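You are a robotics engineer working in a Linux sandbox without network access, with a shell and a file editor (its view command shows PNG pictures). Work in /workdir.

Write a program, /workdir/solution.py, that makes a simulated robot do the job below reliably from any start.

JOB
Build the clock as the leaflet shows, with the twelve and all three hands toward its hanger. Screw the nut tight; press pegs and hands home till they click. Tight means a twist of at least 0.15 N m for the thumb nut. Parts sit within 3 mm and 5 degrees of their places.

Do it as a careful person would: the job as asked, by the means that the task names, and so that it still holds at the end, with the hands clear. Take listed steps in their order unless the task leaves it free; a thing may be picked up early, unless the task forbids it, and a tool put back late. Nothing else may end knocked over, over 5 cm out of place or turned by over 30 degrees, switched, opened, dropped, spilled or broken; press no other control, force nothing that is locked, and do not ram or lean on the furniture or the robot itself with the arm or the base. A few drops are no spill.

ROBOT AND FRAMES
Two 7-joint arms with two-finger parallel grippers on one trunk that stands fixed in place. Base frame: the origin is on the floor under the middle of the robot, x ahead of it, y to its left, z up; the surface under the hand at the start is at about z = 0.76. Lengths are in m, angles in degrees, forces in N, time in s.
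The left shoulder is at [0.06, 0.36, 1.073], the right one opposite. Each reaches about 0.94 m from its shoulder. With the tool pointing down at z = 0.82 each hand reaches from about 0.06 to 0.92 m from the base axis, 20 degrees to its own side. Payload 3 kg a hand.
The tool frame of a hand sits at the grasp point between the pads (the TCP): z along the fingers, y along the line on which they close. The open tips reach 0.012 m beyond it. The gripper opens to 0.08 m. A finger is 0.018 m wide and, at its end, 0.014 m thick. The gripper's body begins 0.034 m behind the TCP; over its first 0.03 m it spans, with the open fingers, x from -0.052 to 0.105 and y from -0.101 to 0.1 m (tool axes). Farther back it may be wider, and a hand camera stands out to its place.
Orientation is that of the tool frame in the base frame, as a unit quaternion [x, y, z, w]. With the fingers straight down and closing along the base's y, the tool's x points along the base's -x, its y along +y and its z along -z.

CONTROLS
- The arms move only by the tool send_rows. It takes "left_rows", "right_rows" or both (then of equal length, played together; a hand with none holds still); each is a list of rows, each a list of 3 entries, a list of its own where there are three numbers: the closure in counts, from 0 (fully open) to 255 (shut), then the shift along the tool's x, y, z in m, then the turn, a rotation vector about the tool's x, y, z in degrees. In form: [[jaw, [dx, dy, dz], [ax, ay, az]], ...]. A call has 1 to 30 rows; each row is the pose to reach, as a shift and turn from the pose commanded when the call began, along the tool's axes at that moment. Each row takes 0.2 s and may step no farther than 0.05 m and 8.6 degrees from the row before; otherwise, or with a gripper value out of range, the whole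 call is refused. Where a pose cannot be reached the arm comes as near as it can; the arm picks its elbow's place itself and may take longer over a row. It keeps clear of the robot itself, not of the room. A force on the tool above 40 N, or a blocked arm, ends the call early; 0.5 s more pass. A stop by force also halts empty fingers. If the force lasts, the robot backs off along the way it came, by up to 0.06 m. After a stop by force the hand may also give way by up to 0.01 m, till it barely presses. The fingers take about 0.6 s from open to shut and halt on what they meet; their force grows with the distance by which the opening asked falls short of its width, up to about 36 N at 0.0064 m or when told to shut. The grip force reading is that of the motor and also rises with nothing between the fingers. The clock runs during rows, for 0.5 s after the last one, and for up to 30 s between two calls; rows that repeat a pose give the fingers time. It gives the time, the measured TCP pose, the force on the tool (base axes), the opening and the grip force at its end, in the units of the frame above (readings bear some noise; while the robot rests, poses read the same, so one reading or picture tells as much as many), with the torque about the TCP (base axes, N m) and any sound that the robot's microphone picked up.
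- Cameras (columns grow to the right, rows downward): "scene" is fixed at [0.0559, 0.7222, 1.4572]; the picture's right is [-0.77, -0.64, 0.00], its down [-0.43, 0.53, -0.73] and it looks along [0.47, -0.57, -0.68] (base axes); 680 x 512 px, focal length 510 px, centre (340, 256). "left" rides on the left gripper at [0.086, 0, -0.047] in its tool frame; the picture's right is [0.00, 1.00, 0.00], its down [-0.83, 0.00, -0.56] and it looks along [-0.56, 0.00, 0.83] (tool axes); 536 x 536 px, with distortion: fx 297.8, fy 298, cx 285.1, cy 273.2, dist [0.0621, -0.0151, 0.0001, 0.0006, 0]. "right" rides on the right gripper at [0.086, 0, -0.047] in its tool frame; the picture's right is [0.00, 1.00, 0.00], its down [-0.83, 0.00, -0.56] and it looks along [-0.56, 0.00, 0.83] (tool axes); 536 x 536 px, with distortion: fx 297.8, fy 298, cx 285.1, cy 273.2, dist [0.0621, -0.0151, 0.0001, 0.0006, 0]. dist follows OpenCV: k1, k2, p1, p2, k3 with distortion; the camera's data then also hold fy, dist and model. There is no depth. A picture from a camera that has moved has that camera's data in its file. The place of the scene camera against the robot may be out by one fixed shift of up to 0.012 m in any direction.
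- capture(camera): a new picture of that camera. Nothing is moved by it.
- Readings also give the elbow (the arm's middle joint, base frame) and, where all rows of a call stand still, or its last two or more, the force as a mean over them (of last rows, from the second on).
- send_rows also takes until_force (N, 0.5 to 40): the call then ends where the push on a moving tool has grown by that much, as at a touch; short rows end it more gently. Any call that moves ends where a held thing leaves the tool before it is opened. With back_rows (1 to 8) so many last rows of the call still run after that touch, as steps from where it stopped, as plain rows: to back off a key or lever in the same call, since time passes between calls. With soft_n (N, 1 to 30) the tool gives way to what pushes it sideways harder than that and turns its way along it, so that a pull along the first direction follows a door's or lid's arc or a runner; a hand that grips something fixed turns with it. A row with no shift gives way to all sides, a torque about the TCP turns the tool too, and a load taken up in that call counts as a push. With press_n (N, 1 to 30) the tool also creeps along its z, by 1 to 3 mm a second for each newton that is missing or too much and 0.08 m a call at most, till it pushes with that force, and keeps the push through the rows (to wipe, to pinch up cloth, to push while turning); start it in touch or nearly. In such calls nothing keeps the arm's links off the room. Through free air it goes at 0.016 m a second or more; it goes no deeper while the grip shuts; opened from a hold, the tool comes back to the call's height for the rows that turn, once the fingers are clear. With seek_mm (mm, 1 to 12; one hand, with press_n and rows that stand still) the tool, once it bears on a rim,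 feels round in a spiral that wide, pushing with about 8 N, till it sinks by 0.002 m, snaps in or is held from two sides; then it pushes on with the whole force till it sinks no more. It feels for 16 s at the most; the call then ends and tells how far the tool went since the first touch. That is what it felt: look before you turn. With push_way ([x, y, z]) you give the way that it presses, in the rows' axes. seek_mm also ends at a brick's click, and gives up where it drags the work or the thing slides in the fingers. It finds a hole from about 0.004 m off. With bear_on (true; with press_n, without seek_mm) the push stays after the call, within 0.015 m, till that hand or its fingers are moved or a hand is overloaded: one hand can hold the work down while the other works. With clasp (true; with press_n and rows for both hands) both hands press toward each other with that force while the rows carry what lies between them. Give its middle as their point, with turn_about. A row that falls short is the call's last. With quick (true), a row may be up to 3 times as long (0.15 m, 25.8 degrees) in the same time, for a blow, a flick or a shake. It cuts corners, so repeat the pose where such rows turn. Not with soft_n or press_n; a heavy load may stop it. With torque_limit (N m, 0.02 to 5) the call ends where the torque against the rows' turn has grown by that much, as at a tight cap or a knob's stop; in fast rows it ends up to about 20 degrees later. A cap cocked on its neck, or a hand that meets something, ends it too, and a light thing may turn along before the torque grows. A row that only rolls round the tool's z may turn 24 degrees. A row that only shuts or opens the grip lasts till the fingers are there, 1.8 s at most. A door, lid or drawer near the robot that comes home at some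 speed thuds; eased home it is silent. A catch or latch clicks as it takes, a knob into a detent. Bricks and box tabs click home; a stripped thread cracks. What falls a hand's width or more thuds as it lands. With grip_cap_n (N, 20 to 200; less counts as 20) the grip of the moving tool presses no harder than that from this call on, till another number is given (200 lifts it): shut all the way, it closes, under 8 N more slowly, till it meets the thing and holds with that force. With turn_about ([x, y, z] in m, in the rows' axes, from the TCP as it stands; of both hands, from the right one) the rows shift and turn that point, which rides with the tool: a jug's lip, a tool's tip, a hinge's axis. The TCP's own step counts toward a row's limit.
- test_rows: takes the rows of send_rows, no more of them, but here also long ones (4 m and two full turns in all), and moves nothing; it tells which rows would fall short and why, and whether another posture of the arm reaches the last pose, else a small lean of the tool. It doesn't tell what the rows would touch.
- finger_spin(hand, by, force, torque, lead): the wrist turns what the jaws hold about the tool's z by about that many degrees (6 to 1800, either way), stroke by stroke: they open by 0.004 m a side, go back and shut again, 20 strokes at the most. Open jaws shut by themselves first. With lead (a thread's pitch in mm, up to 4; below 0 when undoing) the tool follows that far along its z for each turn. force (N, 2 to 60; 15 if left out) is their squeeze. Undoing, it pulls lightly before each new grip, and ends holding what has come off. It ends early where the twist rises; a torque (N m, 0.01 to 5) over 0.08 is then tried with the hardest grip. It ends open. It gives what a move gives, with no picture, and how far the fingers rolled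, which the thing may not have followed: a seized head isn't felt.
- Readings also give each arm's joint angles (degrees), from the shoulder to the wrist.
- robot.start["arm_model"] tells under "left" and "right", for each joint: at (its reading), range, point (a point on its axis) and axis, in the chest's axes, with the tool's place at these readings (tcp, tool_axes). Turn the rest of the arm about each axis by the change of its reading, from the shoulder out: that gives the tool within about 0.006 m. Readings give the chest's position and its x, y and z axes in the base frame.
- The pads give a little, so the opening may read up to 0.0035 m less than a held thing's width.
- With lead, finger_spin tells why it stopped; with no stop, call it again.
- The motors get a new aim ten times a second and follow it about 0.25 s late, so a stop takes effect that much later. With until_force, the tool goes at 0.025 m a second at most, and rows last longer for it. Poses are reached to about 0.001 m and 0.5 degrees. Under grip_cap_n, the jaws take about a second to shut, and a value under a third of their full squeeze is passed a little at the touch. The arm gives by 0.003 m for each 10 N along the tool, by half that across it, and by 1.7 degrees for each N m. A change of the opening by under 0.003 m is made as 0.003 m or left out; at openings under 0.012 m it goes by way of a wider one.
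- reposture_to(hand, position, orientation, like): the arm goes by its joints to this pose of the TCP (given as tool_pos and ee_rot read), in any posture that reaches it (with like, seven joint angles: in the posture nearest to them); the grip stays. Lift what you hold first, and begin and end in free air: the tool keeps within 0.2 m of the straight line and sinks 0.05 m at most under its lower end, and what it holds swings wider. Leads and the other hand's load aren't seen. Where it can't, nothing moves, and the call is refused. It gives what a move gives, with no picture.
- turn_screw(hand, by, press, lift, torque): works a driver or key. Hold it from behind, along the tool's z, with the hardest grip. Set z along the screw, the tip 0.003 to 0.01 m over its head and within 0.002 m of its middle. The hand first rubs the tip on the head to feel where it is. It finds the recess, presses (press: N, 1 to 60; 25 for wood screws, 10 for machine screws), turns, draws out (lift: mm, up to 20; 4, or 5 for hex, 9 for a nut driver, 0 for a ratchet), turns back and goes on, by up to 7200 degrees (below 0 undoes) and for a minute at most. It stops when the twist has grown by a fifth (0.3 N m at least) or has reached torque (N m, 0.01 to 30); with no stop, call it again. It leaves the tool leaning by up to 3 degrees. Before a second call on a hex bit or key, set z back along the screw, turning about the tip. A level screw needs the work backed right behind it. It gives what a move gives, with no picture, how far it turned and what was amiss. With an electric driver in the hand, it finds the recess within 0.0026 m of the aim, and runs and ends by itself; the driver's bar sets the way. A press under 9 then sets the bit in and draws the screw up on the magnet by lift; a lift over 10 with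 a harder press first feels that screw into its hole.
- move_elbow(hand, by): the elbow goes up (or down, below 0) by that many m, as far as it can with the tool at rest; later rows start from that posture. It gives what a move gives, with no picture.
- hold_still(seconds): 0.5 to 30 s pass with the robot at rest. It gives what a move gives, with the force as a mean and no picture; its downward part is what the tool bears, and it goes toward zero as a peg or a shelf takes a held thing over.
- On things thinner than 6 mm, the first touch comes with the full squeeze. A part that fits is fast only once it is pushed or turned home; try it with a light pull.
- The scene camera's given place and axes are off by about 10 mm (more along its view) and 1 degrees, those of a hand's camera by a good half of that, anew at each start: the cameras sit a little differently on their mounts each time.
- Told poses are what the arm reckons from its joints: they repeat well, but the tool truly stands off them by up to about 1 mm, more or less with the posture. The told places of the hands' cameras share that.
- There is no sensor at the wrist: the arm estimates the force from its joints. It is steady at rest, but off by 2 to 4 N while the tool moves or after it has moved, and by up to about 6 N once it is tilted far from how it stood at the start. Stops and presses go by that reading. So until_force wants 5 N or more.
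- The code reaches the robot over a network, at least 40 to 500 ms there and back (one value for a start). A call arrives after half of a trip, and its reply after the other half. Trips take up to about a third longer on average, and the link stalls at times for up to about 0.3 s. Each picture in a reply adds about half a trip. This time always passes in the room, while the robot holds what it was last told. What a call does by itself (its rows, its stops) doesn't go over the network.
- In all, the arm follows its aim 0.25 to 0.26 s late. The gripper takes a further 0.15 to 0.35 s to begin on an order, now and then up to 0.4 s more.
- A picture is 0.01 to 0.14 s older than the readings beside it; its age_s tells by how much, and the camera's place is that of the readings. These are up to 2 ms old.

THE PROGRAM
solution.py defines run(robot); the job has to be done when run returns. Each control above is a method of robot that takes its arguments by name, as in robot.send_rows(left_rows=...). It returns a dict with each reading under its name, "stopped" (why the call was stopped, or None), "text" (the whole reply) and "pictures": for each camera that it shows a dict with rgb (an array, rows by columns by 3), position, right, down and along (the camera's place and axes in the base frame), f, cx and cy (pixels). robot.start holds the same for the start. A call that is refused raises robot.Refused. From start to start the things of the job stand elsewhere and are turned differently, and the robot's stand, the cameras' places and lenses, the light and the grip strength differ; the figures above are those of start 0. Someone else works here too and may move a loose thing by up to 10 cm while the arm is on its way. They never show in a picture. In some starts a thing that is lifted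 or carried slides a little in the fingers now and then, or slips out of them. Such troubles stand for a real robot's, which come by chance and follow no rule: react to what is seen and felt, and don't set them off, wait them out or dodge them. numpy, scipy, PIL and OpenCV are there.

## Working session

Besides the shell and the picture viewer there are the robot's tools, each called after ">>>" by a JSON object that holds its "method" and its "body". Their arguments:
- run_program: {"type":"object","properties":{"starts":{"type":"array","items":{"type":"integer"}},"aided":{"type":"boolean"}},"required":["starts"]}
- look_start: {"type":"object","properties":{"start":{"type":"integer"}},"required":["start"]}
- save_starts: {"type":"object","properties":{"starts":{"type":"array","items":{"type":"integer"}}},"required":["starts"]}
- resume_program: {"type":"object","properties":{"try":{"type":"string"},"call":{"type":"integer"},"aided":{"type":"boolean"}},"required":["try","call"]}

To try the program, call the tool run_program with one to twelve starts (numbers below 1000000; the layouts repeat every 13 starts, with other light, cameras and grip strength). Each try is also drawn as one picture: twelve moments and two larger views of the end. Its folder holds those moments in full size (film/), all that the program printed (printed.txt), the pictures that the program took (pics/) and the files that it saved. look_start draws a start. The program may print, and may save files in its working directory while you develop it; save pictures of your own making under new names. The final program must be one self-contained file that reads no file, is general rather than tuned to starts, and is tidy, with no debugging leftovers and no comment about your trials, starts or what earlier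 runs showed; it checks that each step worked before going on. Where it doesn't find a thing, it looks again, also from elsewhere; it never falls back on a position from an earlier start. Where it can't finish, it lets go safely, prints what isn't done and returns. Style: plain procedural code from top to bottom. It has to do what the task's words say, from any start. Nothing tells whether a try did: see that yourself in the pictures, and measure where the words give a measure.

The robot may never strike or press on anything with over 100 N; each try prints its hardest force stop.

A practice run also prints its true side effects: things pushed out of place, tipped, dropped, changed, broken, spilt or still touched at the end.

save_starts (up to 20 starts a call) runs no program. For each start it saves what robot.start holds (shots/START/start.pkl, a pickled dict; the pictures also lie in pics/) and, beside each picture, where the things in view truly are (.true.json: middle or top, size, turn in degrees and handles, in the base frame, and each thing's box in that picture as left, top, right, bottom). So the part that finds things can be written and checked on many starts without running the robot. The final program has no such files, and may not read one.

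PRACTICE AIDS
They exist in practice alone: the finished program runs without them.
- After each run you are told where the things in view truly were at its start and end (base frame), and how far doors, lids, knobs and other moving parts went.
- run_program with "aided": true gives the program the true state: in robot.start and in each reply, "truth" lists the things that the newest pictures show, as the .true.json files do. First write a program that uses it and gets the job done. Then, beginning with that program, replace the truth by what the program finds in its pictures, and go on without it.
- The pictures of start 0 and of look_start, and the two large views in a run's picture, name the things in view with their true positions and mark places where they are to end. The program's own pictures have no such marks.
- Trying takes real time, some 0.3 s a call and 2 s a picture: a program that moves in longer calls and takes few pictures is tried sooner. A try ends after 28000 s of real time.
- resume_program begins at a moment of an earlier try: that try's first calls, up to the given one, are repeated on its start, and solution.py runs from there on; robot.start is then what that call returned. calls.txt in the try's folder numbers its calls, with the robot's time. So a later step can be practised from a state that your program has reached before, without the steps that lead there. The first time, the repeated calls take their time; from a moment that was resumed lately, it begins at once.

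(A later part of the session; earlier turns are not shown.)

```bash
cd /workdir; cat dev/src/f_grip.py
```

```text
# ---------------------------------------------------------------- choosing a grip

HALF_GRIP = 0.0125      # at this depth the fingers leave half of a hub free for the other hand
STEM_MIDDLE = 0.0085    # from the middle of a peg's head
HEAD_ROOM = 0.0035      # the fingers come down beside a stem this far from its head


def grips_from_above(part):
    """Grips on a part that stands or lies flat, as (cost, use, axes, point held, width, depths)."""
    name, axis = part['kind'], part['axes'][:, 2]
    kind = KINDS[name]
    square = align(-Z, -np.sign(axis[2]) * axis)
    depths = {'dial': (0.011, 0.012), 'rubber washer': (0.008, 0.0095, 0.0113),
              'brass washer': (0.009, 0.0105, 0.0118)}.get(name, (0.009, 0.0105, 0.012, 0.0135))
    for count in range(24):
        yaw, ready, cost = 15 * count, axis[2] > np.cos(np.radians(9)), 0
        if name in POINTERS:
            # A hub is eight-sided and lies still in the fingers only by its flats.
            from_blade = 22.5 + yaw
            yaw, ready = heading(part['axes'][:, 0]) + from_blade, ready and count % 3 == 0
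            cost = 2 * (abs(wrap(from_blade, 180)) > 45) + 0.5 * (abs(wrap(from_blade)) < 90)
        if name in POINTERS and axis[2] < 0 and count % 3 == 0:
            yield cost, 'turn over', square @ attitude(yaw), part['at'], kind['width'], (HALF_GRIP,)
        if 'peg' in name and axis[2] < 0:
            yield 0, 'hand over', square @ attitude(yaw), part['at'] - STEM_MIDDLE * axis, STEM_WIDTH, (0.0095,)
        for pitch in (0, 20, -15, 35):
            yield (cost + abs(pitch) / 15, 'fit' if ready and pitch == 0 else 'shift',
                   square @ attitude(yaw, pitch), part['at'], kind['width'], depths)


def grips_from_the_side(part):
    """Grips on a part whose axis lies level, in the same form."""
    kind, at, axis = KINDS[part['kind']], part['at'], part['axes'][:, 2]
    peg = 'peg' in part['kind']
    depths = (0.0072, 0.0085, 0.0095, 0.0105)
    for yaw in (heading(axis), heading(axis) + 180):
        for pitch in (0, -12, 10, 25):
            for roll in (0, -12, 12, -22, 22):
                cost, axes = abs(pitch) / 15 + abs(roll) / 10, attitude(yaw, pitch, roll)
                if peg:
                    # The pads' edges hold the stem. The other hand can take a head that points away.
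                    stem = at - STEM_MIDDLE * axis - 0.0065 * np.sign(axis @ axes[:, 0]) * axes[:, 0]
                    use = 'hand over' if -16 < peg_lean(axes.T @ axis) < 13 else 'shift'
                    yield cost, use, axes, stem, STEM_WIDTH, depths
                if part['kind'] not in POINTERS:
                    yield cost + 0.5, 'shift', axes, at, kind['width'], (*depths, 0.012, 0.013)
                for skew in (-30, 30) if peg and abs(roll) < 20 else ():
                    yield cost + 4, 'shift', attitude(yaw + skew, pitch, roll), at, 0.0165, (0.0085, 0.012)
            ends = (at - 0.0035 * axis, PEG_LENGTH, (0.0065, 0.009, 0.0115)) if peg else (
                at, kind['height'], (0.0065, 0.009, 0.012, 0.0145))
            yield (abs(pitch) / 15 + peg, 'shift', attitude(yaw + 90, pitch), *ends)


def peg_lean(axis):
    """The slope of a peg in the tool frame: 0 with its head away from the camera, -90 with it ahead."""
    return np.degrees(np.arctan2(-axis[2], -axis[0]))


def grip_options(part, shift_only):
    """Every grip on a part, the least awkward first."""
    options = []
    styles = grips_from_above(part) if abs(part['axes'][2, 2]) > 0.75 else grips_from_the_side(part)
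    for cost, use, axes, point, width, depths in styles:
        centred = width == STEM_WIDTH or part['kind'] == 'dial'
        slide = HEAD_ROOM * part['axes'][:, 2] * (width == STEM_WIDTH)
        for aside in (0,) if centred else (0, -0.0035, 0.0035, -0.006, 0.006):
            purpose = 'shift' if aside or shift_only else use
            for depth in depths:
                for spare, squeeze in ((0.008, 0), (0.005, 1)):
                    options.append({
                        'cost': (cost + 6 * (purpose == 'shift') + 300 * abs(aside)
                                 + 400 * (depth - depths[0]) + squeeze + (purpose == 'shift' and centred)),
                        'use': purpose, 'axes': axes, 'at': point - axes @ [aside, 0, depth] - slide,
                        'slide': slide, 'width': width, 'opening': width + spare})
    return sorted(options, key=lambda option: option['cost'])


def crowding(points, axes, solids):
    """A cost for how close these points of the gripper come to other things on their way there."""
    if axes[2, 2] > -0.99:
        points = np.r_[points, points - 0.012 * axes[:, 2], points - 0.03 * axes[:, 2]]
    room, furniture = clearances(points, solids), room_to_furniture(points)
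    if room.min() < -0.002 or furniture < FURNITURE_LEEWAY:
        return np.inf
    beside = solids[:, 5] > height_of(points).min()
    return (5000 * max(0, -room.min()) + 500 * max(0, 0.003 - room[beside].min(initial=1))
            + 120 * max(0, 0.025 - furniture))


def solids_near(at, target=None):
    solids = obstacles(target)
    return solids[outline_distance(to_board(at), solids) < 0.14]


def effort(arm, joints):
    """A cost for a posture: far from the present one, stretched out, or near a joint's end."""
    low, high = np.transpose(robot_state['model'][arm]['range'])
    spare = np.minimum(joints - low, high - joints).min()
    return (np.abs(joints - reading(arm, 'joint angles')).max() / 150 + max(0, 15 - spare) / 10
            + max(0, 120 - joints[3]) / 40 + abs(joints[2]) / 25)


def hold_of(part, grip):
    """How the part will lie in the tool frame once the pads have squared it."""
    at, axes = grip['axes'].T @ (part['at'] - grip['at']), grip['axes'].T @ part['axes']
    axis = axes[:, 2]
    if abs(axis[1]) > 0.7:
        squared = align(axis, np.sign(axis[1]) * Y)
    else:
        squared, at = align(axis, unit(axis * [1, 0, 1])), at * [1, 0, 1]
    lying = align(part['axes'][:, 2], np.sign(part['axes'][2, 2]) * Z if abs(part['axes'][2, 2]) > 0.75
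                  else unit(level(part['axes'][:, 2])))
    return {'kind': part['kind'], 'at': at, 'axes': squared @ axes, 'width': grip['width'],
            'resting': lying @ grip['axes']}


def plan_grip(part, goal, shift_only, before=None):
    """The best grip of either arm on a part that is to end at `goal`; ties go to the one before."""
    solids = solids_near(part['at'], part)
    best, postures = {'cost': np.inf}, {}
    for option in grip_options(part, shift_only):
        if option['cost'] >= best['cost']:
            break
        at, axes = option['at'], option['axes']
        swept = np.r_[gripper_points(option['opening']) @ axes.T + at,
                      gripper_points(option['width']) @ axes.T + at + option['slide']]
        cost = option['cost'] + crowding(swept, axes, solids)
        cost += sum(2.5 for old in board['failed grips'] if alike(option, old, 0.006, 10))
        cost += before is not None and not alike(option, before, np.inf, 10)
        for arm in ARMS if cost < best['cost'] else ():
            key = (arm, axes.tobytes(), option['use'])
            if key not in postures:
                postures[key] = posture_for(arm, at, axes)
                if (postures[key] is None or posture_for(arm, at - 0.05 * axes[:, 2], axes) is None
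                        or option['use'] == 'fit' and not plan_placing(arm, hold_of(part, option), goal)):
                    postures[key] = None
            if postures[key] is not None and cost + effort(arm, postures[key]) < best['cost']:
                best = {**option, 'arm': arm, 'cost': cost + effort(arm, postures[key])}
    if 'arm' not in best:
        raise Setback(f'the {part["kind"]} cannot be gripped where it lies')
    return best


def alike(first, second, distance, degrees):
    return (norm(first['at'] - second['at']) < distance
            and norm(rotation_vector(first['axes'] @ second['axes'].T)) < degrees)


def holding_axes(load, yaw):
    """Tool axes that hold the load level, for a hand or the dial with its x at this heading."""
    axes = align(attitude(0) @ load['axes'][:, 2], Z) @ attitude(0)
    directed = load['kind'] in POINTERS or load['kind'] == 'dial'
    return turn(Z, yaw - directed * heading(axes @ load['axes'][:, 0])) @ axes


def plan_placing(arm, load, goal):
    """Tool axes and a posture that hold the load over its place; None if there are none."""
    name = load['kind']
    directed = name in POINTERS or name == 'dial'
    solids = solids_near(goal)
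    hover = goal + 0.04 * Z if 'peg' in name else at_height(goal, SHAFT_TOP + 0.025)
    plans = []
    for yaw in [heading(board['hanger'])] if directed else range(0, 360, 15):
        axes = holding_axes(load, yaw)
        cost = crowding((gripper_points(0.024) - load['at']) @ axes.T + goal, axes, solids) if 'peg' in name else 0
        plans.append((cost, axes))
    best = (np.inf, None, None)
    for cost, axes in sorted(plans, key=lambda plan: plan[0]):
        joints = posture_for(arm, hover - axes @ load['at'], axes) if cost < best[0] else None
        if joints is not None:
            cost += effort(arm, joints) + (abs(joints[6] + 45) / 40 if name == 'nut' else 0)
            best = min(best, (cost, axes, joints), key=lambda plan: plan[0])
    return best[1:] if best[0] < np.inf else None


# ---------------------------------------------------------------- picking up and putting down

def forget(part):
    parts[:] = [other for other in parts if other is not part]


def look_again_at_dial(dial, views):
    face = spot_rim(views[:1])
    moved = face is None or norm(level(face - dial['at'])) > 0.01
    pose = face is not None and measure_dial(
        views, face, heading(dial['axes'][:, 0]) if dial['twelve known'] and not moved else None)
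    if not pose:
        forget(dial)
        raise Setback('the dial is not where it was')
    dial.update({'at': pose[0], 'axes': pose[1], 'twelve known': True})


def look_again(part, views):
    """Bring a part and its neighbours up to date. Views from before it moved are dropped."""
    colour = KINDS[part['kind']]['colour']
    others = [other for other in parts if other is not part and other['kind'] != 'dial']
    for half in (0.025, 0.13):
        found = [each for each in find_parts(views[-1:], [colour], part['at'], half)
                 if all(norm(each['at'] - other['at']) > 0.009 for other in others)]
        if found:
            break
    else:
        forget(part)
        raise Setback(f'the {part["kind"]} is not where it was')
    newest = min(found, key=lambda each: norm(each['at'] - part['at']))
    both = identify(views, colour, newest['at']) if len(views) > 1 else None
    if not both or both['quality'] < newest['quality'] - 0.15 and norm(newest['at'] - part['at']) > 0.003:
        del views[:-1]
        both = newest
    part.update(both, looks=part.get('looks', 0) + 1)
    for other in others:
        if norm(other['at'] - part['at']) < 0.05 and other['kind'] not in POINTERS:
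            again = identify(views, KINDS[other['kind']]['colour'], other['at'])
            if again and again['kind'] == other['kind'] and norm(again['at'] - other['at']) < 0.007:
                other.update(again)


def approach(part, goal, shift_only=False):
    """Look at a part from far and near over its grip, till the plan holds. Returns the grip."""
    views = []
    grip = plan_grip(part, goal, shift_only)
    for _ in range(5):
        arm, at, axes = grip['arm'], grip['at'], grip['axes']
        steps_back = ((0.06, 0.09), (0.03, 0.11), (0, 0.09), (0, 0.05))
        if part['kind'] == 'dial':
            views, steps_back = [], ((0.09, 0.16), (0.05, 0.16), *steps_back)
        poses = [(at - axes @ [aside, 0, back], axes) for aside, back in steps_back]
        far = look_from(arm, poses) or look_from(arm, poses + [(at + 0.05 * Z, axes)], FURNITURE_LEEWAY)
        if not far:
            raise Setback(f'there is no room to look at the {part["kind"]}')
        views.append(far)
        for near in (False, True):
            if near:
                raised = grip['at'] - 0.07 * grip['axes'][:, 2]
                if norm(level(raised - arms[arm]['at'])) > 0.01:
                    move(arm, raised, grip['axes'], grip['opening'] + 0.012, step=0.03)
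                move(arm, grip['at'] - 0.035 * grip['axes'][:, 2], grip['axes'], grip['opening'], until_force=12)
                views.append(look(arm))
            (look_again_at_dial if part['kind'] == 'dial' else look_again)(part, views)
            before, grip = grip, plan_grip(part, goal, shift_only, grip)
            if grip['arm'] != arm or not alike(grip, before, 0.012 if near else 0.03, 12 if near else 32):
                break
        else:
            return grip
        if near:
            back_off(arm, 0.04)
    raise Setback(f'the {part["kind"]} does not keep its place')


def fingers_close_on(arm, width):
    """Shut the fingers. Returns whether they meet a thing of this width; the pads give a little."""
    return abs(set_opening(arm, 0) + 0.0012 - width) < 0.0028


def pick_up(part, grip):
    """Go down from the last look, grip the part and lift it."""
    arm, at, axes = grip['arm'], grip['at'], grip['axes']
    move(arm, at - 0.02 * axes[:, 2], axes, grip['opening'], step=0.01)
    stopped = move(arm, at, step=0.005, until_force=TOUCH)['stopped']
    blocked = stopped and (at - arms[arm]['at']) @ axes[:, 2] > 0.002
    held_at = arms[arm]['at'] + grip['slide']
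    if grip['slide'].any() and not blocked:
        # Half shut, the fingers go along the stem till their edges lie against the head.
        set_opening(arm, STEM_WIDTH + 0.003)
        move(arm, arms[arm]['at'] + 1.3 * grip['slide'], step=0.002, until_force=6)
    if blocked or not fingers_close_on(arm, grip['width']):
        board['failed grips'].append(grip)
        set_opening(arm, grip['opening'])
        raise Setback(f'the fingers did not close on the {part["kind"]}')
    arms[arm]['load'] = hold_of(part, {**grip, 'at': held_at})
    forget(part)
    carry(arm, arms[arm]['at'] - 0.04 * axes[:, 2], step=0.02)


def see_load(view):
    """Measure how the part lies in the fingers; it may have slid."""
    load = arms[view['arm']]['load']
    kind = KINDS[load['kind']]
    at, axes = view['at'] + view['axes'] @ load['at'], view['axes'] @ load['axes']
    middle, half, slack = at, reach_of(kind['shape']) + 0.008, [0.0005, 0.0003, 0.001, 0, 2, 0]
    if load['kind'] in POINTERS:
        # One picture does not tell a blade's tilt from its heading, and the heading is what counts.
        middle, half, slack[4:] = at + 0.52 * half * axes[:, 0], 0.55 * half, [0, 5]
    patches = [make_patch(view, middle, kind['colour'], half, 0.0005)]
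    at, axes, _ = fit_pose(patches, kind['shape'], at, axes, slack, view['axes'])
    if overlap(patches, kind['shape'], at, axes) > 0.6:
        load.update(at=view['axes'].T @ (at - view['at']), axes=view['axes'].T @ axes)


def free_spots(near, room):
    """Places on the mat with this much room round them, the nearest first; none lately tried."""
    local = grid_points(np.arange(MAT_EDGE + 0.055, 0.09, 0.015), np.arange(-0.16, 0.6, 0.015), [0])
    local = local[outline_distance(local, obstacles()[2:]).min(1) > room]
    spots = local @ board['axes'].T + board['at']
    for tried in board['tried places'][-3:]:
        spots = spots[norm(level(spots - tried), axis=1) > 0.03]
    return spots[np.argsort(norm(spots - near, axis=1))]


def put_down(arm):
    """Lay the load on a free piece of the mat, the way up that suits the next grip."""
    load = arms[arm]['load']
    name, shape = load['kind'], KINDS[load['kind']]['shape']
    rise = (load['resting'] @ load['axes'])[2, 2]
    topple = rise < -0.75 if 'peg' in name else abs(rise) < 0.75
    opening = 0.045 if topple else load['width'] + 0.01
    outline = np.concatenate(shape) @ load['axes'].T + load['at']
    solids = obstacles()
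    room = 0.1 if name == 'dial' else 0.06 if topple else 0.04
    for spot in free_spots(arms[arm]['at'], room)[::3][:25]:
        plans = []
        for spin in range(0, 360, 30):
            axes = turn(Z, spin) @ load['resting']
            lowest = min((outline @ axes[2]).min(), (gripper_points(opening) @ axes[2]).min() - 0.0005)
            at = spot - level(axes @ load['at']) - lowest * Z
            placed = {'kind': name, 'at': at + axes @ load['at'], 'axes': axes @ load['axes']}
            feet = np.array(part_solids(placed))[:, :2]
            if (outline_distance(feet, solids[2:]).min() < 0.015 or outline_distance(feet, [MAT]).max() > -0.015
                    or crowding(gripper_points(opening) @ axes.T + at + 0.001 * Z, axes, solids) > 1):
                continue
            joints = posture_for(arm, at + 0.04 * Z, axes)
            if joints is not None and posture_for(arm, spot + 0.02 * Z, attitude(0)) is not None:
                stem_away = 'peg' in name and -placed['axes'][:, 2] @ board['axes'][:, 0] > -0.3
                plans.append((effort(arm, joints) + 2 * stem_away, at, axes, joints, placed))
        if plans:
            break
    else:
        raise Setback(f'there is no free place for the {name}')
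    _, at, axes, joints, placed = min(plans, key=lambda plan: plan[0])
    travel(arm, joints, axes)
    carry(arm, at + 0.012 * Z, step=0.02)
    carry(arm, at - 0.0005 * Z, step=0.004, until_force=TOUCH)
    let_go(arm, opening)
    if topple:
        placed['at'] = tip_over(arm, placed)
    move(arm, arms[arm]['at'] + 0.05 * Z)
    parts.append(placed)


def let_go(arm, opening):
    arms[arm]['load'] = None
    set_opening(arm, opening)


def tip_over(arm, part):
    """Push over a part that stands on its rim or on its head. Returns about where it lands."""
    kind, axis, closing = KINDS[part['kind']], part['axes'][:, 2], unit(level(arms[arm]['aim'][:, 1]))
    if 'peg' in part['kind']:
        way, height, half = -np.sign(closing @ board['axes'][:, 0] + 1e-6) * closing, 0.015, STEM_WIDTH / 2
    else:
        way, height, half = -unit(level(axis)), max(kind['height'] + 0.0015, kind['width'] / 2), kind['height'] / 2
    start = at_height(part['at'], height + FINGER_TIP)
    move(arm, start, align(arms[arm]['aim'][:, 2], -Z) @ arms[arm]['aim'])
    move(arm, start + way * (0.0225 - half + (1.25 if 'peg' in part['kind'] else 0.75) * kind['width']), step=0.004, until_force=TOUCH)
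    return at_height(part['at'] + way * 0.85 * kind['width'], kind['height'] / 2)


def taking_pose(giver):
    """The tool pose in which the other hand takes the load.

    It takes a peg by the head, from the side, and anything else face to face.
    """
    state = arms[giver]
    load = state['load']
    if 'peg' in load['kind']:
        along = -load['axes'][:, 2]
        closing = unit(along * along[1] - Y)
        at, axes = load['at'] - 0.009 * along, np.c_[np.cross(closing, along), closing, along]
    else:
        at, axes = np.array([load['at'][0], 0, 2 * FINGER_TIP + 0.0008]), turn(X, 180)
    return at, axes


def hand_over(giver):
    """Pass the load to the other hand: a peg to be held by its head, another part turned over."""
    taker, load = OTHER[giver], arms[giver]['load']
    name, width = load['kind'], KINDS[load['kind']]['width']
    yaw = heading(board['axes'][:, 0]) - 90 * SIDE[giver]
    lean = peg_lean(load['axes'][:, 2]) if 'peg' in name else -90
    meeting = from_board(0, -0.035, 0.1) if lean > -45 else from_board(0, 0.04, 0.16)
    axes = attitude(yaw, lean / 2 - 45)
    offset, relative = taking_pose(giver)
    waiting = meeting + axes @ (offset - 0.085 * relative[:, 2])
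    postures = [posture_for(arm, at, way, (-20, 0, -40))
                for arm, at, way in ((giver, meeting, axes), (taker, waiting, axes @ relative))]
    if any(joints is None for joints in postures):
        raise Setback('the hands cannot meet over the tray')
    travel(giver, postures[0], axes)
    travel(taker, postures[1], axes @ relative, company=True)
    see_load(look(giver))
    offset, relative = taking_pose(giver)
    at, axes = arms[giver]['at'] + arms[giver]['axes'] @ offset, arms[giver]['axes'] @ relative
    move(taker, at - 0.04 * axes[:, 2], axes, width + 0.012)
    look(taker)
    move(taker, at - 0.025 * axes[:, 2])
    if move(taker, at, step=0.005, until_force=TOUCH)['stopped']:
        back_off(taker, 0.0008)
    if (at - arms[taker]['at']) @ axes[:, 2] > 0.003 or not fingers_close_on(taker, width):
        set_opening(taker, width + 0.012)
        check_load(giver, back_off(taker, 0.07))
        raise Setback(f'the {taker} hand could not take the {name}')
    let_go(giver, load['width'] + 0.014)
    arms[taker]['load'] = {'kind': name, 'at': relative.T @ (load['at'] - offset), 'width': width,
                           'axes': relative.T @ load['axes'], 'resting': attitude(0)}
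    carry(taker, at - 0.07 * axes[:, 2], step=0.025)
    return taker


def next_candidate(name):
    """The handiest part of this kind, or else one that looks much like it and is least examined."""
    for closely in (False, True, None):
        same = [part for part in parts if part['kind'] == name]
        similar = [part for part in parts if part['kind'] == LOOK_ALIKES.get(name) and part.get('looks', 0) < 2]
        if same or similar:
            return max(same, key=handiness) if same else min(similar, key=lambda part: part['quality'])
        if closely is not None:
            survey(closely)
    raise Setback(f'no {name} is in sight')


def fetch(name, goal):
    """Get a part of this kind into the fingers, the right way up. Returns the arm."""
    for _ in range(7):
        part = next_candidate(name)
        board['tried places'].append(part['at'])
        grip = approach(part, goal)
        if part['kind'] != name:
            back_off(grip['arm'], 0.04)
            continue
        pick_up(part, grip)
        if grip['use'] == 'fit':
            return grip['arm']
        if grip['use'] == 'hand over':
            return hand_over(grip['arm'])
        put_down(hand_over(grip['arm']) if grip['use'] == 'turn over' else grip['arm'])
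    raise Setback(f'the {name} does not come to lie the right way up')


def handiness(part):
    """Higher for a part that stands upright, lies free and has not been tried in vain."""
    others = [norm(other['at'] - part['at']) for other in parts if other is not part]
    visits = sum(norm(spot - part['at']) < 0.008 for spot in board['tried places'])
    return (part['axes'][2, 2] > 0.9) / 2 + 10 * min([0.05] + others) + 2 * part.get('quality', 2) - visits
```

```bash
cd /workdir; cat dev/src/g_steps.py; cat dev/build.sh dev/debug.py dev/lg.sh
```

```text
# ---------------------------------------------------------------- parts that go on the shaft

LOWEST_OVER_SHAFT = 0.052       # lower than this, the TCP brings the palm onto the shaft's tip
PRESS, NUT_TORQUE, THREAD_PITCH = 22, 0.22, 0.75


def views_of_clock(arm):
    """A slanting and a steep picture of the shaft by an empty hand, which stays over it."""
    over = at_height(board['shaft'], SHAFT_TOP + 0.035)
    present = heading(-arms[arm]['aim'][:, 0])
    slanting = look_from(arm, [(over, attitude(present + extra)) for extra in (0, 30, -30, 60, -60, 90, -90, 180)])
    if not slanting:
        raise Setback(f'the {arm} hand cannot look at the clock')
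    move(arm, over - arms[arm]['aim'] @ [0.05, 0, 0.03])
    return [slanting, look(arm)]


def darker_disc(view, centre):
    """How sharply the rubber washer's rim shows round a point, black on black as it is."""
    ways = np.array([turn(Z, bearing) @ X for bearing in range(0, 360, 6)])
    colours, _ = sample(view, centre + ways[:, None] * np.array([[0.0075], [0.011], [0.015], [0.0185]]))
    steps = np.diff(np.log(colours.sum(-1) + 10))
    return np.median(steps[:, 1] - (steps[:, 0] + steps[:, 2]) / 2)


def seen_on_shaft(name, views):
    """The pose in which a part sits on the shaft, home or not; None if it is not there."""
    kind, shaft = KINDS[name], board['shaft']
    if name == 'dial':
        pose = measure_dial(views, shaft + DIAL_FACE * Z, heading(board['hanger']))
        return pose if pose and norm(level(pose[0] - shaft)) < 0.005 else None
    if name == 'rubber washer':
        centre = shaft + SEATS[name] * Z
        return (centre, np.eye(3)) if sum(darker_disc(view, centre) for view in views) > 0.07 else None
    shape, pointer = kind['shape'], name in POINTERS
    fits = []
    for step in (0.001, 0.0005):
        patches = [make_patch(view, shaft + SEATS[name] * Z, kind['colour'], reach_of(shape) + 0.02, step)
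                   for view in views]
        for patch in patches:
            if not pointer:
                screen_off(patch, [lathe((4, 47), (4, 59), (2, 83))], shaft, np.eye(3))
            for other in POINTERS[:POINTERS.index(name)] if pointer else ():
                if KINDS[other]['colour'] == kind['colour']:
                    screen_off(patch, KINDS[other]['shape'], *board['fitted'][other])
        starts = fits or [(shaft + height * Z, turn(Z, yaw)) for yaw in range(0, 360, 4 if pointer else 360)
                          for height in np.arange(SEATS[name], SEATS[name] + 0.017, 0.004)]
        start = min(starts, key=lambda pose: np.sum(mismatch(patches, shape, *pose) ** 2))
        fits = [fit_pose(patches, shape, *start, [0.0003, 0.0003, 0.005, 2, 2, 10 * pointer])[:2]]
    high_enough = height_of(fits[0][0]) > SEATS[name] - 0.0035
    return fits[0] if high_enough and overlap(patches, shape, *fits[0]) > 0.5 else None


def see_held_dial(view):
    load = arms[view['arm']]['load']
    face = view['at'] + view['axes'] @ load['at'] - 0.005 * Z
    twelve = heading(view['axes'] @ load['axes'][:, 0])
    for tolerance in (0.016, 0.003):
        face, twelve, _, count = fit_holes([view], DIAL_HOLES, face, twelve, [0.002, 0.001, 0.001, 10], tolerance)
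    if count >= 3:
        load.update(at=view['axes'].T @ (face + 0.005 * Z - view['at']), axes=view['axes'].T @ turn(Z, twelve))


def load_height(arm):
    return height_of(arms[arm]['at'] + arms[arm]['axes'] @ arms[arm]['load']['at'])


def feel_in(arm, force, width):
    """Press down and feel round for the hole."""
    check_load(arm, stand(arm, 3, press_n=force, seek_mm=width))


def hold_over_shaft(arm, gap):
    """Bring the load this far over the shaft's tip; the dial and the hands face the hanger."""
    load, axes = arms[arm]['load'], arms[arm]['aim']
    if load['kind'] == 'dial' or load['kind'] in POINTERS:
        axes = turn(Z, heading(board['hanger']) - heading(axes @ load['axes'][:, 0])) @ axes
    underside = np.concatenate(KINDS[load['kind']]['shape'])[:, 2].min()
    at = at_height(board['shaft'], SHAFT_TOP + gap - underside) - axes @ load['at']
    carry(arm, at, axes=axes, step=0.01 + gap)


def lower_onto_shaft(arm, height):
    """Thread the load on the shaft and bring its middle down to about this height."""
    load = arms[arm]['load']
    name = load['kind']
    plan = plan_placing(arm, load, board['shaft'])
    if not plan:
        raise Setback(f'the {arm} hand cannot bring the {name} to the shaft')
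    axes = plan[0]
    travel(arm, plan[1], axes)
    near = look(arm)
    if name == 'dial':
        see_held_dial(near)
    else:
        see_load(near)
        carry(arm, arms[arm]['at'] - axes @ [0.045, 0, 0.01])
        views = [near, look(arm)]
        if not (locate_shaft(views) or locate_shaft(views, 0.015)):
            raise Setback('the shaft is not where it was')
    hold_over_shaft(arm, 0.02)
    if name in POINTERS:
        see_load(look(arm))
    hold_over_shaft(arm, 0.003)
    offset = arms[arm]['aim'] @ load['at']
    height = max(height, LOWEST_OVER_SHAFT + offset[2])
    for _ in range(3):
        carry(arm, at_height(arms[arm]['at'], height - offset[2]), step=0.003, until_force=6)
        if load_height(arm) < height + 0.003:
            return
        if name == 'dial' or name in POINTERS:
            feel_in(arm, 9, 2)
        else:
            nudge(arm)
    if load_height(arm) > height + 0.003:
        raise Setback(f'the {name} does not go down the shaft')


def nudge(arm):
    """Work a washer or the nut past a step of the shaft, on which it rests off centre."""
    start = arms[arm]['at']
    for yaw in (0, 180, 90, 270):
        aside = start + turn(Z, yaw) @ arms[arm]['aim'][:, 0] * 0.0012
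        carry(arm, aside + 0.002 * Z)
        if not carry(arm, aside - 0.004 * Z, step=0.002, until_force=6)['stopped']:
            return


def leave_shaft(arm):
    let_go(arm, float(reading(arm, 'finger_gap')) + 0.014)
    move(arm, at_height(arms[arm]['at'], SHAFT_TOP + 0.035), step=0.02)


def inspect_shaft(name, arm):
    """Look at the clock. Returns the part's pose on the shaft, or None."""
    views = views_of_clock(arm)
    if KINDS[name]['colour'] != 'gold':
        locate_shaft(views)
    return seen_on_shaft(name, views)


def find_on_shaft(name, arm):
    pose = inspect_shaft(name, arm)
    if not pose:
        raise Setback(f'the {name} is not on the shaft')
    return pose


def bring_to_shaft(name, height, again):
    """Fetch a part and thread it on, unless it has landed there before. Returns the arm."""
    if again:
        arm = board['last arm']
        if inspect_shaft(name, arm):
            return arm
    arm = board['last arm'] = fetch(name, board['shaft'])
    lower_onto_shaft(arm, height)
    return arm


def close_on_shaft(arm, at, opening, yaws):
    """Bring the open fingers down round a part on the shaft, to a TCP position."""
    present = heading(-arms[arm]['aim'][:, 0])
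    over = at_height(at, SHAFT_TOP + 0.03)
    set_opening(arm, opening)
    if not look_from(arm, [(over, attitude(yaw)) for yaw in sorted(yaws, key=lambda yaw: abs(wrap(yaw - present)))]):
        raise Setback(f'the {arm} hand cannot reach the shaft')
    move(arm, over)
    move(arm, at, step=0.004, until_force=TOUCH)


def press_from_above(arm, top, opening, yaws):
    """Push a part home with the finger tips. Returns whether it clicked."""
    clicks = robot_state['clicks']
    close_on_shaft(arm, top + (FINGER_TIP - 0.001) * Z, opening, yaws)
    if robot_state['clicks'] == clicks:
        stand(arm, 8, press_n=PRESS + 6)
    move(arm, at_height(arms[arm]['at'], SHAFT_TOP + 0.035), step=0.02)
    return robot_state['clicks'] > clicks


def turn_to_hanger(arm, name, pose):
    """Grip the dial or a hand that sits loose on the shaft and turn it toward the hanger."""
    at, axes = pose
    error = wrap(heading(board['hanger']) - heading(axes[:, 0]))
    yaws = range(0, 360, 15) if name == 'dial' else heading(axes[:, 0]) + np.array([22.5, -22.5, 157.5, -157.5])
    grip = at_height(board['shaft'], height_of(at) + 0.011)
    yaws = [yaw for yaw in yaws if posture_for(arm, grip, attitude(yaw + error)) is not None]
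    close_on_shaft(arm, grip, KINDS[name]['width'] + 0.012, yaws)
    if fingers_close_on(arm, KINDS[name]['width']):
        move(arm, arms[arm]['at'], turn(Z, error) @ arms[arm]['aim'], torque_limit=0.3)
    leave_shaft(arm)


def off_hanger(pose):
    return abs(wrap(heading(pose[1][:, 0]) - heading(board['hanger'])))


def fit_washer(name, again):
    arm = bring_to_shaft(name, SEATS[name] + 0.003, again)
    if arms[arm]['load']:
        leave_shaft(arm)
    board['fitted'][name] = find_on_shaft(name, arm)


def fit_dial(name, again):
    arm = bring_to_shaft(name, SEATS[name] - 0.0005, again)
    if arms[arm]['load']:
        leave_shaft(arm)
    for _ in range(4):
        pose = seen_on_shaft(name, views_of_clock(arm))
        if not pose:
            raise Setback('the dial is not on the shaft')
        if height_of(pose[0]) > SEATS[name] + 0.002:
            press_from_above(arm, pose[0] + 0.005 * Z, 0.016, range(0, 360, 30))
        elif off_hanger(pose) > 1.5:
            turn_to_hanger(arm, name, pose)
        else:
            board['fitted'][name] = pose
            board.update(face=pose[0] - 0.005 * Z, twelve=heading(pose[1][:, 0]))
            return
    raise Setback('the dial does not sit as it should')


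def spin_tight(arm):
    """Spin the nut down its thread. Returns whether it came tight."""
    for _ in range(5):
        reply = call('finger_spin', hand=arm, by=1800, lead=THREAD_PITCH, torque=NUT_TORQUE)
        adopt_pose(arm)
        arms[arm]['aim'] = arms[arm]['axes']
        if 'torque asked' in (reply['stopped'] or ''):
            return True
        move(arm, at_height(board['shaft'], SEATS['nut'] + 0.0105), step=0.003, until_force=TOUCH)
    return False


def close_on_nut(arm, depth):
    """Bring the open fingers round the nut, with its middle this far beyond the TCP."""
    seen = height_of(find_on_shaft('nut', arm)[0])
    # Amid the other brass the nut looks a little higher than it is.
    at = at_height(board['shaft'], SEATS['nut'] if seen < THREAD_TOP + 0.002 else THREAD_TOP + 0.0045)
    close_on_shaft(arm, at + depth * Z, 0.036, range(0, 360, 15))
    return at


def turn_nut_over(arm):
    """Lift a nut that does not bite off the shaft and lay it down the other way up."""
    nut, width = {'kind': 'nut', 'at': close_on_nut(arm, HALF_GRIP), 'axes': np.eye(3)}, KINDS['nut']['width']
    if not fingers_close_on(arm, width):
        raise Setback('the fingers did not close on the nut')
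    arms[arm]['load'] = hold_of(nut, {'at': arms[arm]['at'], 'axes': arms[arm]['aim'], 'width': width})
    if carry(arm, at_height(arms[arm]['at'], SHAFT_TOP + 0.045), step=0.005, until_force=5)['stopped']:
        leave_shaft(arm)
        raise Setback('the nut does not come off')
    put_down(hand_over(arm))


def measure_clock(arm):
    """Look at the dial and the hanger together. Returns the dial's pose."""
    present = heading(-arms[arm]['aim'][:, 0])
    target = board['face'] + 0.03 * board['hanger']
    for distance, pitch in ((0.23, 25), (0.2, 10)):
        view = look_from(arm, [view_pose(target, distance, present + extra, pitch)
                               for extra in (0, 45, -45, 90, -90, 180)])
        pose = view and measure_dial([view], board['face'], board['twelve'])
        if pose:
            board['shaft'] = at_height(pose[0], 0)
            board.update(face=at_height(pose[0], DIAL_FACE), twelve=heading(pose[1][:, 0]))
            if locate_hanger(view):
                return pose
    raise Setback('the dial and its hanger are not in sight')


def screw_nut(name, again):
    arm = bring_to_shaft(name, THREAD_TOP - 0.001, again)
    if not arms[arm]['load']:
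        close_on_nut(arm, 0.009)
    arms[arm]['load'] = None
    tight = spin_tight(arm)
    leave_shaft(arm)
    if not tight:
        turn_nut_over(arm)
        raise Setback('the nut did not come tight')
    pose = find_on_shaft(name, arm)
    dial = measure_clock(arm)
    if off_hanger(dial) > 3.5:
        close_on_nut(arm, 0.009)
        call('finger_spin', hand=arm, by=-120, force=60)
        adopt_pose(arm)
        leave_shaft(arm)
        turn_to_hanger(arm, 'dial', dial)
        raise Setback('the dial turned with the nut')
    board['fitted'][name] = pose


def press_hand(name, again):
    clicks = board.setdefault(f'clicks before {name}', robot_state['clicks'])
    arm = bring_to_shaft(name, SEATS[name] + 0.001, again)
    load = arms[arm]['load']
    if load:
        if robot_state['clicks'] == clicks:
            check_load(arm, stand(arm, 8, press_n=PRESS))
        leave_shaft(arm)
    for _ in range(4):
        pose = find_on_shaft(name, arm)
        if robot_state['clicks'] > clicks:
            board['fitted'][name] = pose
            if off_hanger(pose) > 5:
                print(f'The {name} is fast, but {off_hanger(pose):.0f} degrees off the hanger.')
            return
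        if off_hanger(pose) > 2.5:
            turn_to_hanger(arm, name, pose)
        else:
            top = at_height(board['shaft'], SEATS[name] + KINDS[name]['height'] / 2)
            press_from_above(arm, top, 0 if name == 'second hand' else 0.008, range(0, 360, 30))
    raise Setback(f'the {name} does not click home')


# ---------------------------------------------------------------- the hour pegs

def track_dial(view):
    """Follow the dial by its open holes; the case has a little play between its chocks."""
    face, twelve = board['face'], board['twelve']
    open_holes = DIAL_HOLES[[hour % 12 for hour in range(1, 13) if hour not in board['pegs']]]
    for tolerance in (0.009, 0.002):
        face, twelve, _, count = fit_holes([view], open_holes, face, twelve, [0.003, 0.003, 0.0004, 1], tolerance)
    if count:
        board['shaft'] = board['shaft'] + level(face - board['face'])
        board['hanger'] = turn(Z, twelve - board['twelve']) @ board['hanger']
        board['face'], board['twelve'] = face, twelve


def peg_stands(arm, hour):
    """Look whether a peg of the right colour stands upright in this hour's hole."""
    head = hole_at(hour) + 0.006 * Z
    present = heading(-arms[arm]['aim'][:, 0])
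    view = look_from(arm, [view_pose(head, 0.15, present + extra, 25) for extra in (0, 45, -45, 90, -90, 180)])
    if not view:
        raise Setback(f'the {arm} hand cannot look at the hole of the {hour}')
    track_dial(view)
    head = hole_at(hour) + 0.006 * Z
    patches = [make_patch(view, head, KINDS[peg_kind(hour)]['colour'], 0.018, 0.0005)]
    at, axes, _ = fit_pose(patches, [PEG_CAP], head, np.eye(3), [0.003, 0.003, 0.002, 0, 0, 0])
    return overlap(patches, [PEG_CAP], at, axes) > 0.6 and norm(level(at - head)) < 0.0025


def touch_with_peg(arm, spot):
    """Lower the held peg's tip on a place of the dial. Returns how high the tool then stands."""
    load = arms[arm]['load']
    at = spot - arms[arm]['aim'] @ (load['at'] - 0.013 * load['axes'][:, 2])
    if norm(level(at - arms[arm]['at'])) < 0.012:
        carry(arm, arms[arm]['at'] + 0.003 * Z)
    carry(arm, at + 0.004 * Z, step=0.015)
    carry(arm, at - 0.005 * Z, step=0.002, until_force=6)
    return arms[arm]['at'][2]


def insert_peg(arm, hour):
    """Find the hole by touch, where the tip goes deeper than beside it, and press the peg in."""
    hole = hole_at(hour)
    plan = plan_placing(arm, arms[arm]['load'], hole + 0.006 * Z)
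    if not plan:
        raise Setback(f'the {arm} hand cannot bring the peg to the hole of the {hour}')
    axes, joints = plan
    travel(arm, joints, axes)
    view = look(arm)
    see_load(view)
    track_dial(view)
    hole = hole_at(hour)
    beside = touch_with_peg(arm, hole + 0.009 * axes[:, 0])
    for x, y in ((0, 0), (1.5, 0), (-1.5, 0), (0, 1.3), (0, -1.3), (3, 0), (-3, 0), (0, 0)):
        if touch_with_peg(arm, hole + level(axes @ [x, y, 0]) / 1000) < beside - 0.00045:
            break
    feel_in(arm, PRESS, 3)
    let_go(arm, 0.024)
    move(arm, at_height(arms[arm]['at'], DIAL_FACE + 0.055), step=0.025)


def set_peg(hour, again):
    name, hole = peg_kind(hour), hole_at(hour)
    clicks = board.setdefault(f'clicks before {hour}', robot_state['clicks'])
    if robot_state['clicks'] == clicks and not (again and peg_stands(board['last arm'], hour)):
        board['last arm'] = fetch(name, hole + 0.006 * Z)
        insert_peg(board['last arm'], hour)
    for _ in range(3):
        if robot_state['clicks'] > clicks:
            board['pegs'].append(hour)
            parts[:] = [part for part in parts if could_be_loose(part['at'])]
            return
        if not peg_stands(board['last arm'], hour):
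            raise Setback(f'the {name} does not stand in the hole of the {hour}')
        yaws = heading(hole - board['face']) + np.array([0, 180, 30, -30, 150, -150])
        press_from_above(board['last arm'], hole_at(hour) + 0.012 * Z, 0, yaws)
    raise Setback(f'the peg of the {hour} does not click')


def room_to_roll(part):
    """How far a peg on its side can roll before it goes over the front edge that it lies on."""
    x, _, height = to_board(part['at'])
    if 'peg' not in part['kind'] or height > TRAY_TOP:
        return np.inf
    edge = MAT_EDGE if height > 0.003 else TABLE_EDGE
    return (x - edge) / max(norm(part['axes'][1:, 2]), 0.3)


def secure_edge_pegs(_, again):
    """Lay the pegs that could roll off the table's front edge farther in."""
    for _ in range(4):
        part = min(parts, key=room_to_roll)
        if room_to_roll(part) > 0.008:
            return
        grip = approach(part, board['shaft'], shift_only=True)
        pick_up(part, grip)
        put_down(grip['arm'])


# ---------------------------------------------------------------- the job

ATTEMPTS = 8


def start_up(robot):
    start = robot.start
    robot_state.update(robot=robot, readings=dict(start), model=start['arm_model'], clicks=0,
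                       chest_at=np.array(start['chest position']), chest_axes=np.transpose(start['chest axes']))
    parts.clear()
    board.clear()
    board.update({'fitted': {}, 'pegs': [], 'failed grips': [], 'tried places': [], 'last arm': 'right'})
    for arm in ARMS:
        at, axes = tool_pose(arm)
        arms[arm] = {'at': at, 'axes': axes, 'aim': axes, 'jaw': 0, 'load': None,
                     'mount': axes.T @ told_axes(start['pictures'][arm]), 'calibration': np.zeros(6),
                     'offset': np.zeros(3), 'balance': np.ones(3, np.float32)}


def take_stock(_, again):
    """Find the board, set up both cameras, and find the clock and its loose parts."""
    find_board()
    for arm in ARMS:
        calibrate(arm)
    views = survey()
    near_shaft = sorted(views, key=lambda view: norm(camera_pose(view)[0] - board['shaft']))[:3]
    if not locate_shaft(near_shaft, 0.02):
        raise Setback('the shaft is not in sight')
    if not any(locate_hanger(view) for view in near_shaft):
        raise Setback('the hanger is not in sight')


def clear_hands():
    """Lift both hands off the work and lay down whatever they hold."""
    for arm in ARMS:
        if 'at' in board and height_of(arms[arm]['at']) < SHAFT_TOP + 0.02:
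            if not arms[arm]['load']:
                set_opening(arm, min(float(reading(arm, 'finger_gap')) + 0.008, FULL_OPENING))
            check_load(arm, back_off(arm, min(0.07, SHAFT_TOP + 0.03 - height_of(arms[arm]['at']))))
        if arms[arm]['load']:
            put_down(arm)


def draw_back(_, again):
    clear_hands()
    for arm in ARMS:
        if not any(step_aside(arm, rest) for rest in rest_postures(arm)):
            move(arm, arms[arm]['at'] + 0.1 * Z)


def attempt(step, subject):
    """Do a step; after a setback clear the hands, look everything over and try again."""
    for count in range(ATTEMPTS):
        try:
            if count:
                clear_hands()
            if count and step not in (take_stock, draw_back):
                survey()
            step(subject, count > 0)
            return True
        except (Setback, ArithmeticError, LookupError, TypeError, ValueError, cv2.error) as trouble:
            print(f'Setback: {trouble}.')
    return False


def run(robot):
    start_up(robot)
    steps = [('finding the parts', take_stock, None), ('securing the pegs at the edge', secure_edge_pegs, None),
             ('rubber washer', fit_washer, 'rubber washer'), ('dial', fit_dial, 'dial'),
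             ('brass washer', fit_washer, 'brass washer'), ('nut', screw_nut, 'nut')]
    steps += [(f'peg {hour}', set_peg, hour) for hour in (12, 3, 6, 9, 1, 2, 4, 5, 7, 8, 10, 11)]
    steps += [(name, press_hand, name) for name in POINTERS]
    while steps and attempt(*steps[0][1:]):
        steps.pop(0)
    attempt(draw_back, None)
    print('Not done: ' + ', '.join(step[0] for step in steps) + '.' if steps else 'The clock is built.')
#!/bin/bash
# build.sh [extra.py]  -> debug build;  build.sh final -> final build
cd /workdir
if [ "$1" = final ]; then cat dev/src/*.py > solution.py; else cat dev/src/*.py dev/debug.py $1 > solution.py; fi
python -m pyflakes solution.py 2>/dev/null; python -m py_compile solution.py && wc -l solution.py


# ================= development hooks (not part of the final program)
import pickle as _pk, time as _tm, traceback as _tb
_log=open('log.txt','w',buffering=1); _D={'n':0,'calls':0,'t0':_tm.time(),'truth':None}
np.set_printoptions(suppress=True,precision=4,linewidth=200)
def _L(*a): print(f"[{_D['calls']} {robot_state['readings']['time']:.0f}s {_tm.time()-_D['t0']:.0f}w]",*a,file=_log)
def _mm(v): return str((np.asarray(v)*1000).round(1).tolist())
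_call=call
def call(control,**k):
    _D['calls']+=1
    r=_call(control,**k)
    if control=='capture': _D['truth']=r.get('truth'); _D['rgb']=r['pictures'][k['camera']]['rgb']
    else:
        x=[l[:200] for l in r['text'].split('\n') if not any(l.startswith(p) for p in ('left','right','chest','time','stops so'))]
        h=k.get('hand') or ('left' if 'left_rows' in k else 'right')
        if x or 'press_n' in k: _L('   ',control,h,{a:b for a,b in k.items() if a in ('press_n','seek_mm','until_force')},r[h+'_tool_pos'],'F',r[h+'_force'],'gap',r[h+'_finger_gap'],x)
    return r
_look=look
def look(arm):
    v=_look(arm); _D['n']+=1; v['n']=_D['n']; v['truth']=_D['truth']
    d={k:x for k,x in v.items() if k not in ('rgb','open')}
    d.update(png=cv2.imencode('.png',_D['rgb'][...,::-1])[1],arms=arms,board=board,parts=parts,call=_D['calls'],joints={h:reading(h,'joint angles') for h in ARMS})
    _pk.dump(d,open(f"v{_D['n']:03d}.pkl",'wb')); return v
def _centre(name,at,axes):
    if 'peg' in name: return at-0.0035*axes[:,2]
    if name in POINTERS: return at+axes[:,0]*{'hour hand':.0213,'minute hand':.0363,'second hand':.0388}[name]
    return at-0.004*Z if name=='dial' else at
def _err(name,at,axes,truth=None):
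    c=_centre(name,at,axes); key={'gold peg':'gold hour','red peg':'red hour'}.get(name,name)
    T=[t for t in (truth or _D['truth'] or []) if key in t['name'] and 'centre' in t]
    s=f"{name} b{_mm(to_board(at))} up{axes[2,2]:.2f} hd{heading(axes[:,0] if name in POINTERS or name=='dial' else -axes[:,2]):.1f}"
    if T:
        t=min(T,key=lambda t:norm(c-t['centre'])); s+=f" err{_mm(c-t['centre'])} true yaw{wrap(t.get('yaw',0)+90):.0f} tilt{t.get('tilt')}"
    return s
def _wrap(name,after=None,before=None):
    f=globals()[name]
    def g(*a,**k):
        if before: before(*a,**k)
        t=_tm.process_time(); r=f(*a,**k)
        if after: _L(name,f'v{_D["n"]} {_tm.process_time()-t:.1f}c',after(r,*a,**k))
        return r
    globals()[name]=g
def _held(arm):
    l=arms[arm]['load']; return f"{arm} hold{_mm(l['at'])} ax{l['axes'][:,2].round(2)} "+_err(l['kind'],arms[arm]['at']+arms[arm]['axes']@l['at'],arms[arm]['axes']@l['axes'])
def _ypr(R): y,p,r=Rotation.from_matrix(R@np.diag([-1.,1,-1])).as_euler('ZYX',degrees=True); return [round(y),round(p),round(-r)]
_wrap('calibrate',lambda r,h:f"{h} {_mm(arms[h]['calibration'][:3])} {arms[h]['calibration'][3:].round(2)} off{_mm(arms[h]['offset'])} board{board['at']} {heading(board['axes'][:,0]):.2f}")
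_wrap('survey',lambda r,*a:''.join('\n      '+_err(p['kind'],p['at'],p['axes'],[t for v in r for t in v['truth'] or []])+f" q{p.get('quality',0):.2f}" for p in parts))
_wrap('look_again',lambda r,p,v:_err(p['kind'],p['at'],p['axes'])+f" q{p.get('quality',0):.2f} n{len(v)}")
_wrap('plan_grip',lambda r,*a:f"{r['arm']} {r['use']} c{r['cost']:.1f} {_ypr(r['axes'])} b{_mm(to_board(r['at']))} w{r['width']} o{r['opening']:.3f}")
_wrap('pick_up',lambda r,*a,**k:f"{a[1]['arm']} {a[1]['use']} gap {reading(a[1]['arm'],'finger_gap')}")
_wrap('look_again_at_dial',lambda r,p,v:_err(p['kind'],p['at'],p['axes']))
_wrap('see_load',lambda r,v:_held(v['arm']),lambda v:_L('  prior',_held(v['arm'])))
_wrap('see_held_dial',lambda r,v:_held(v['arm']),lambda v:_L('  prior',_held(v['arm'])))
_wrap('locate_shaft',lambda r,*a:f"{r} {board['shaft']}")
_wrap('locate_hanger',lambda r,*a:f"{r} {heading(board['hanger']):.2f}")
_wrap('track_dial',lambda r,*a:f"{board['face']} {board['twelve']:.2f}")
_wrap('seen_on_shaft',lambda r,n,v:r and _err(n,*r))
_wrap('peg_stands',lambda r,a,h:f"{h} {r}")
for _n in ('put_down','hand_over','press_from_above','turn_to_hanger','tip_over','step_aside'): _wrap(_n,lambda r,*a:f"{a[0]} {r}")
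_wrap('attempt',lambda r,s,x:f"==== {s.__name__} {x} {r}")
_print=print
def print(*a,**k):
    if 'file' not in k: _L('PRINT',*a,'' if _tb.format_exc().startswith(('NoneType')) or 'Setback:' in _tb.format_exc().splitlines()[-1] else _tb.format_exc())
    _print(*a,**k)
_run=run
def run(robot):
    try: _run(robot)
    except Exception: _print(_tb.format_exc()[-1200:]); _L(_tb.format_exc())
_wrap('measure_clock',lambda r,a:_err('dial',*r)+f" hanger{heading(board['hanger']):.1f} shaft{board['shaft']}")
#!/bin/bash
# lg.sh run from_call to_call [width] [exclude-regex]
awk -v a=$2 -v b=$3 '/^\[[0-9]+ /{n=substr($1,2)+0; if(n>=a&&n<=b)print}' /workdir/runs/$1/log.txt | sed -E 's/^\[([0-9]+) [0-9]+s [0-9]+w\]/\1/; s/ [0-9.]+c / /; s/ +/ /g; s/, /,/g; s/; the commanded pose now.*//; s/stopped in row ([0-9]+) \([a-z]+ hand\): the force on the tool changed by as much as was asked/TOUCH r\1/; s/send_rows //; s/.until_force.: /uf/' | grep -Ev "${5:-^$}" | cut -c1-${4:-150}
```

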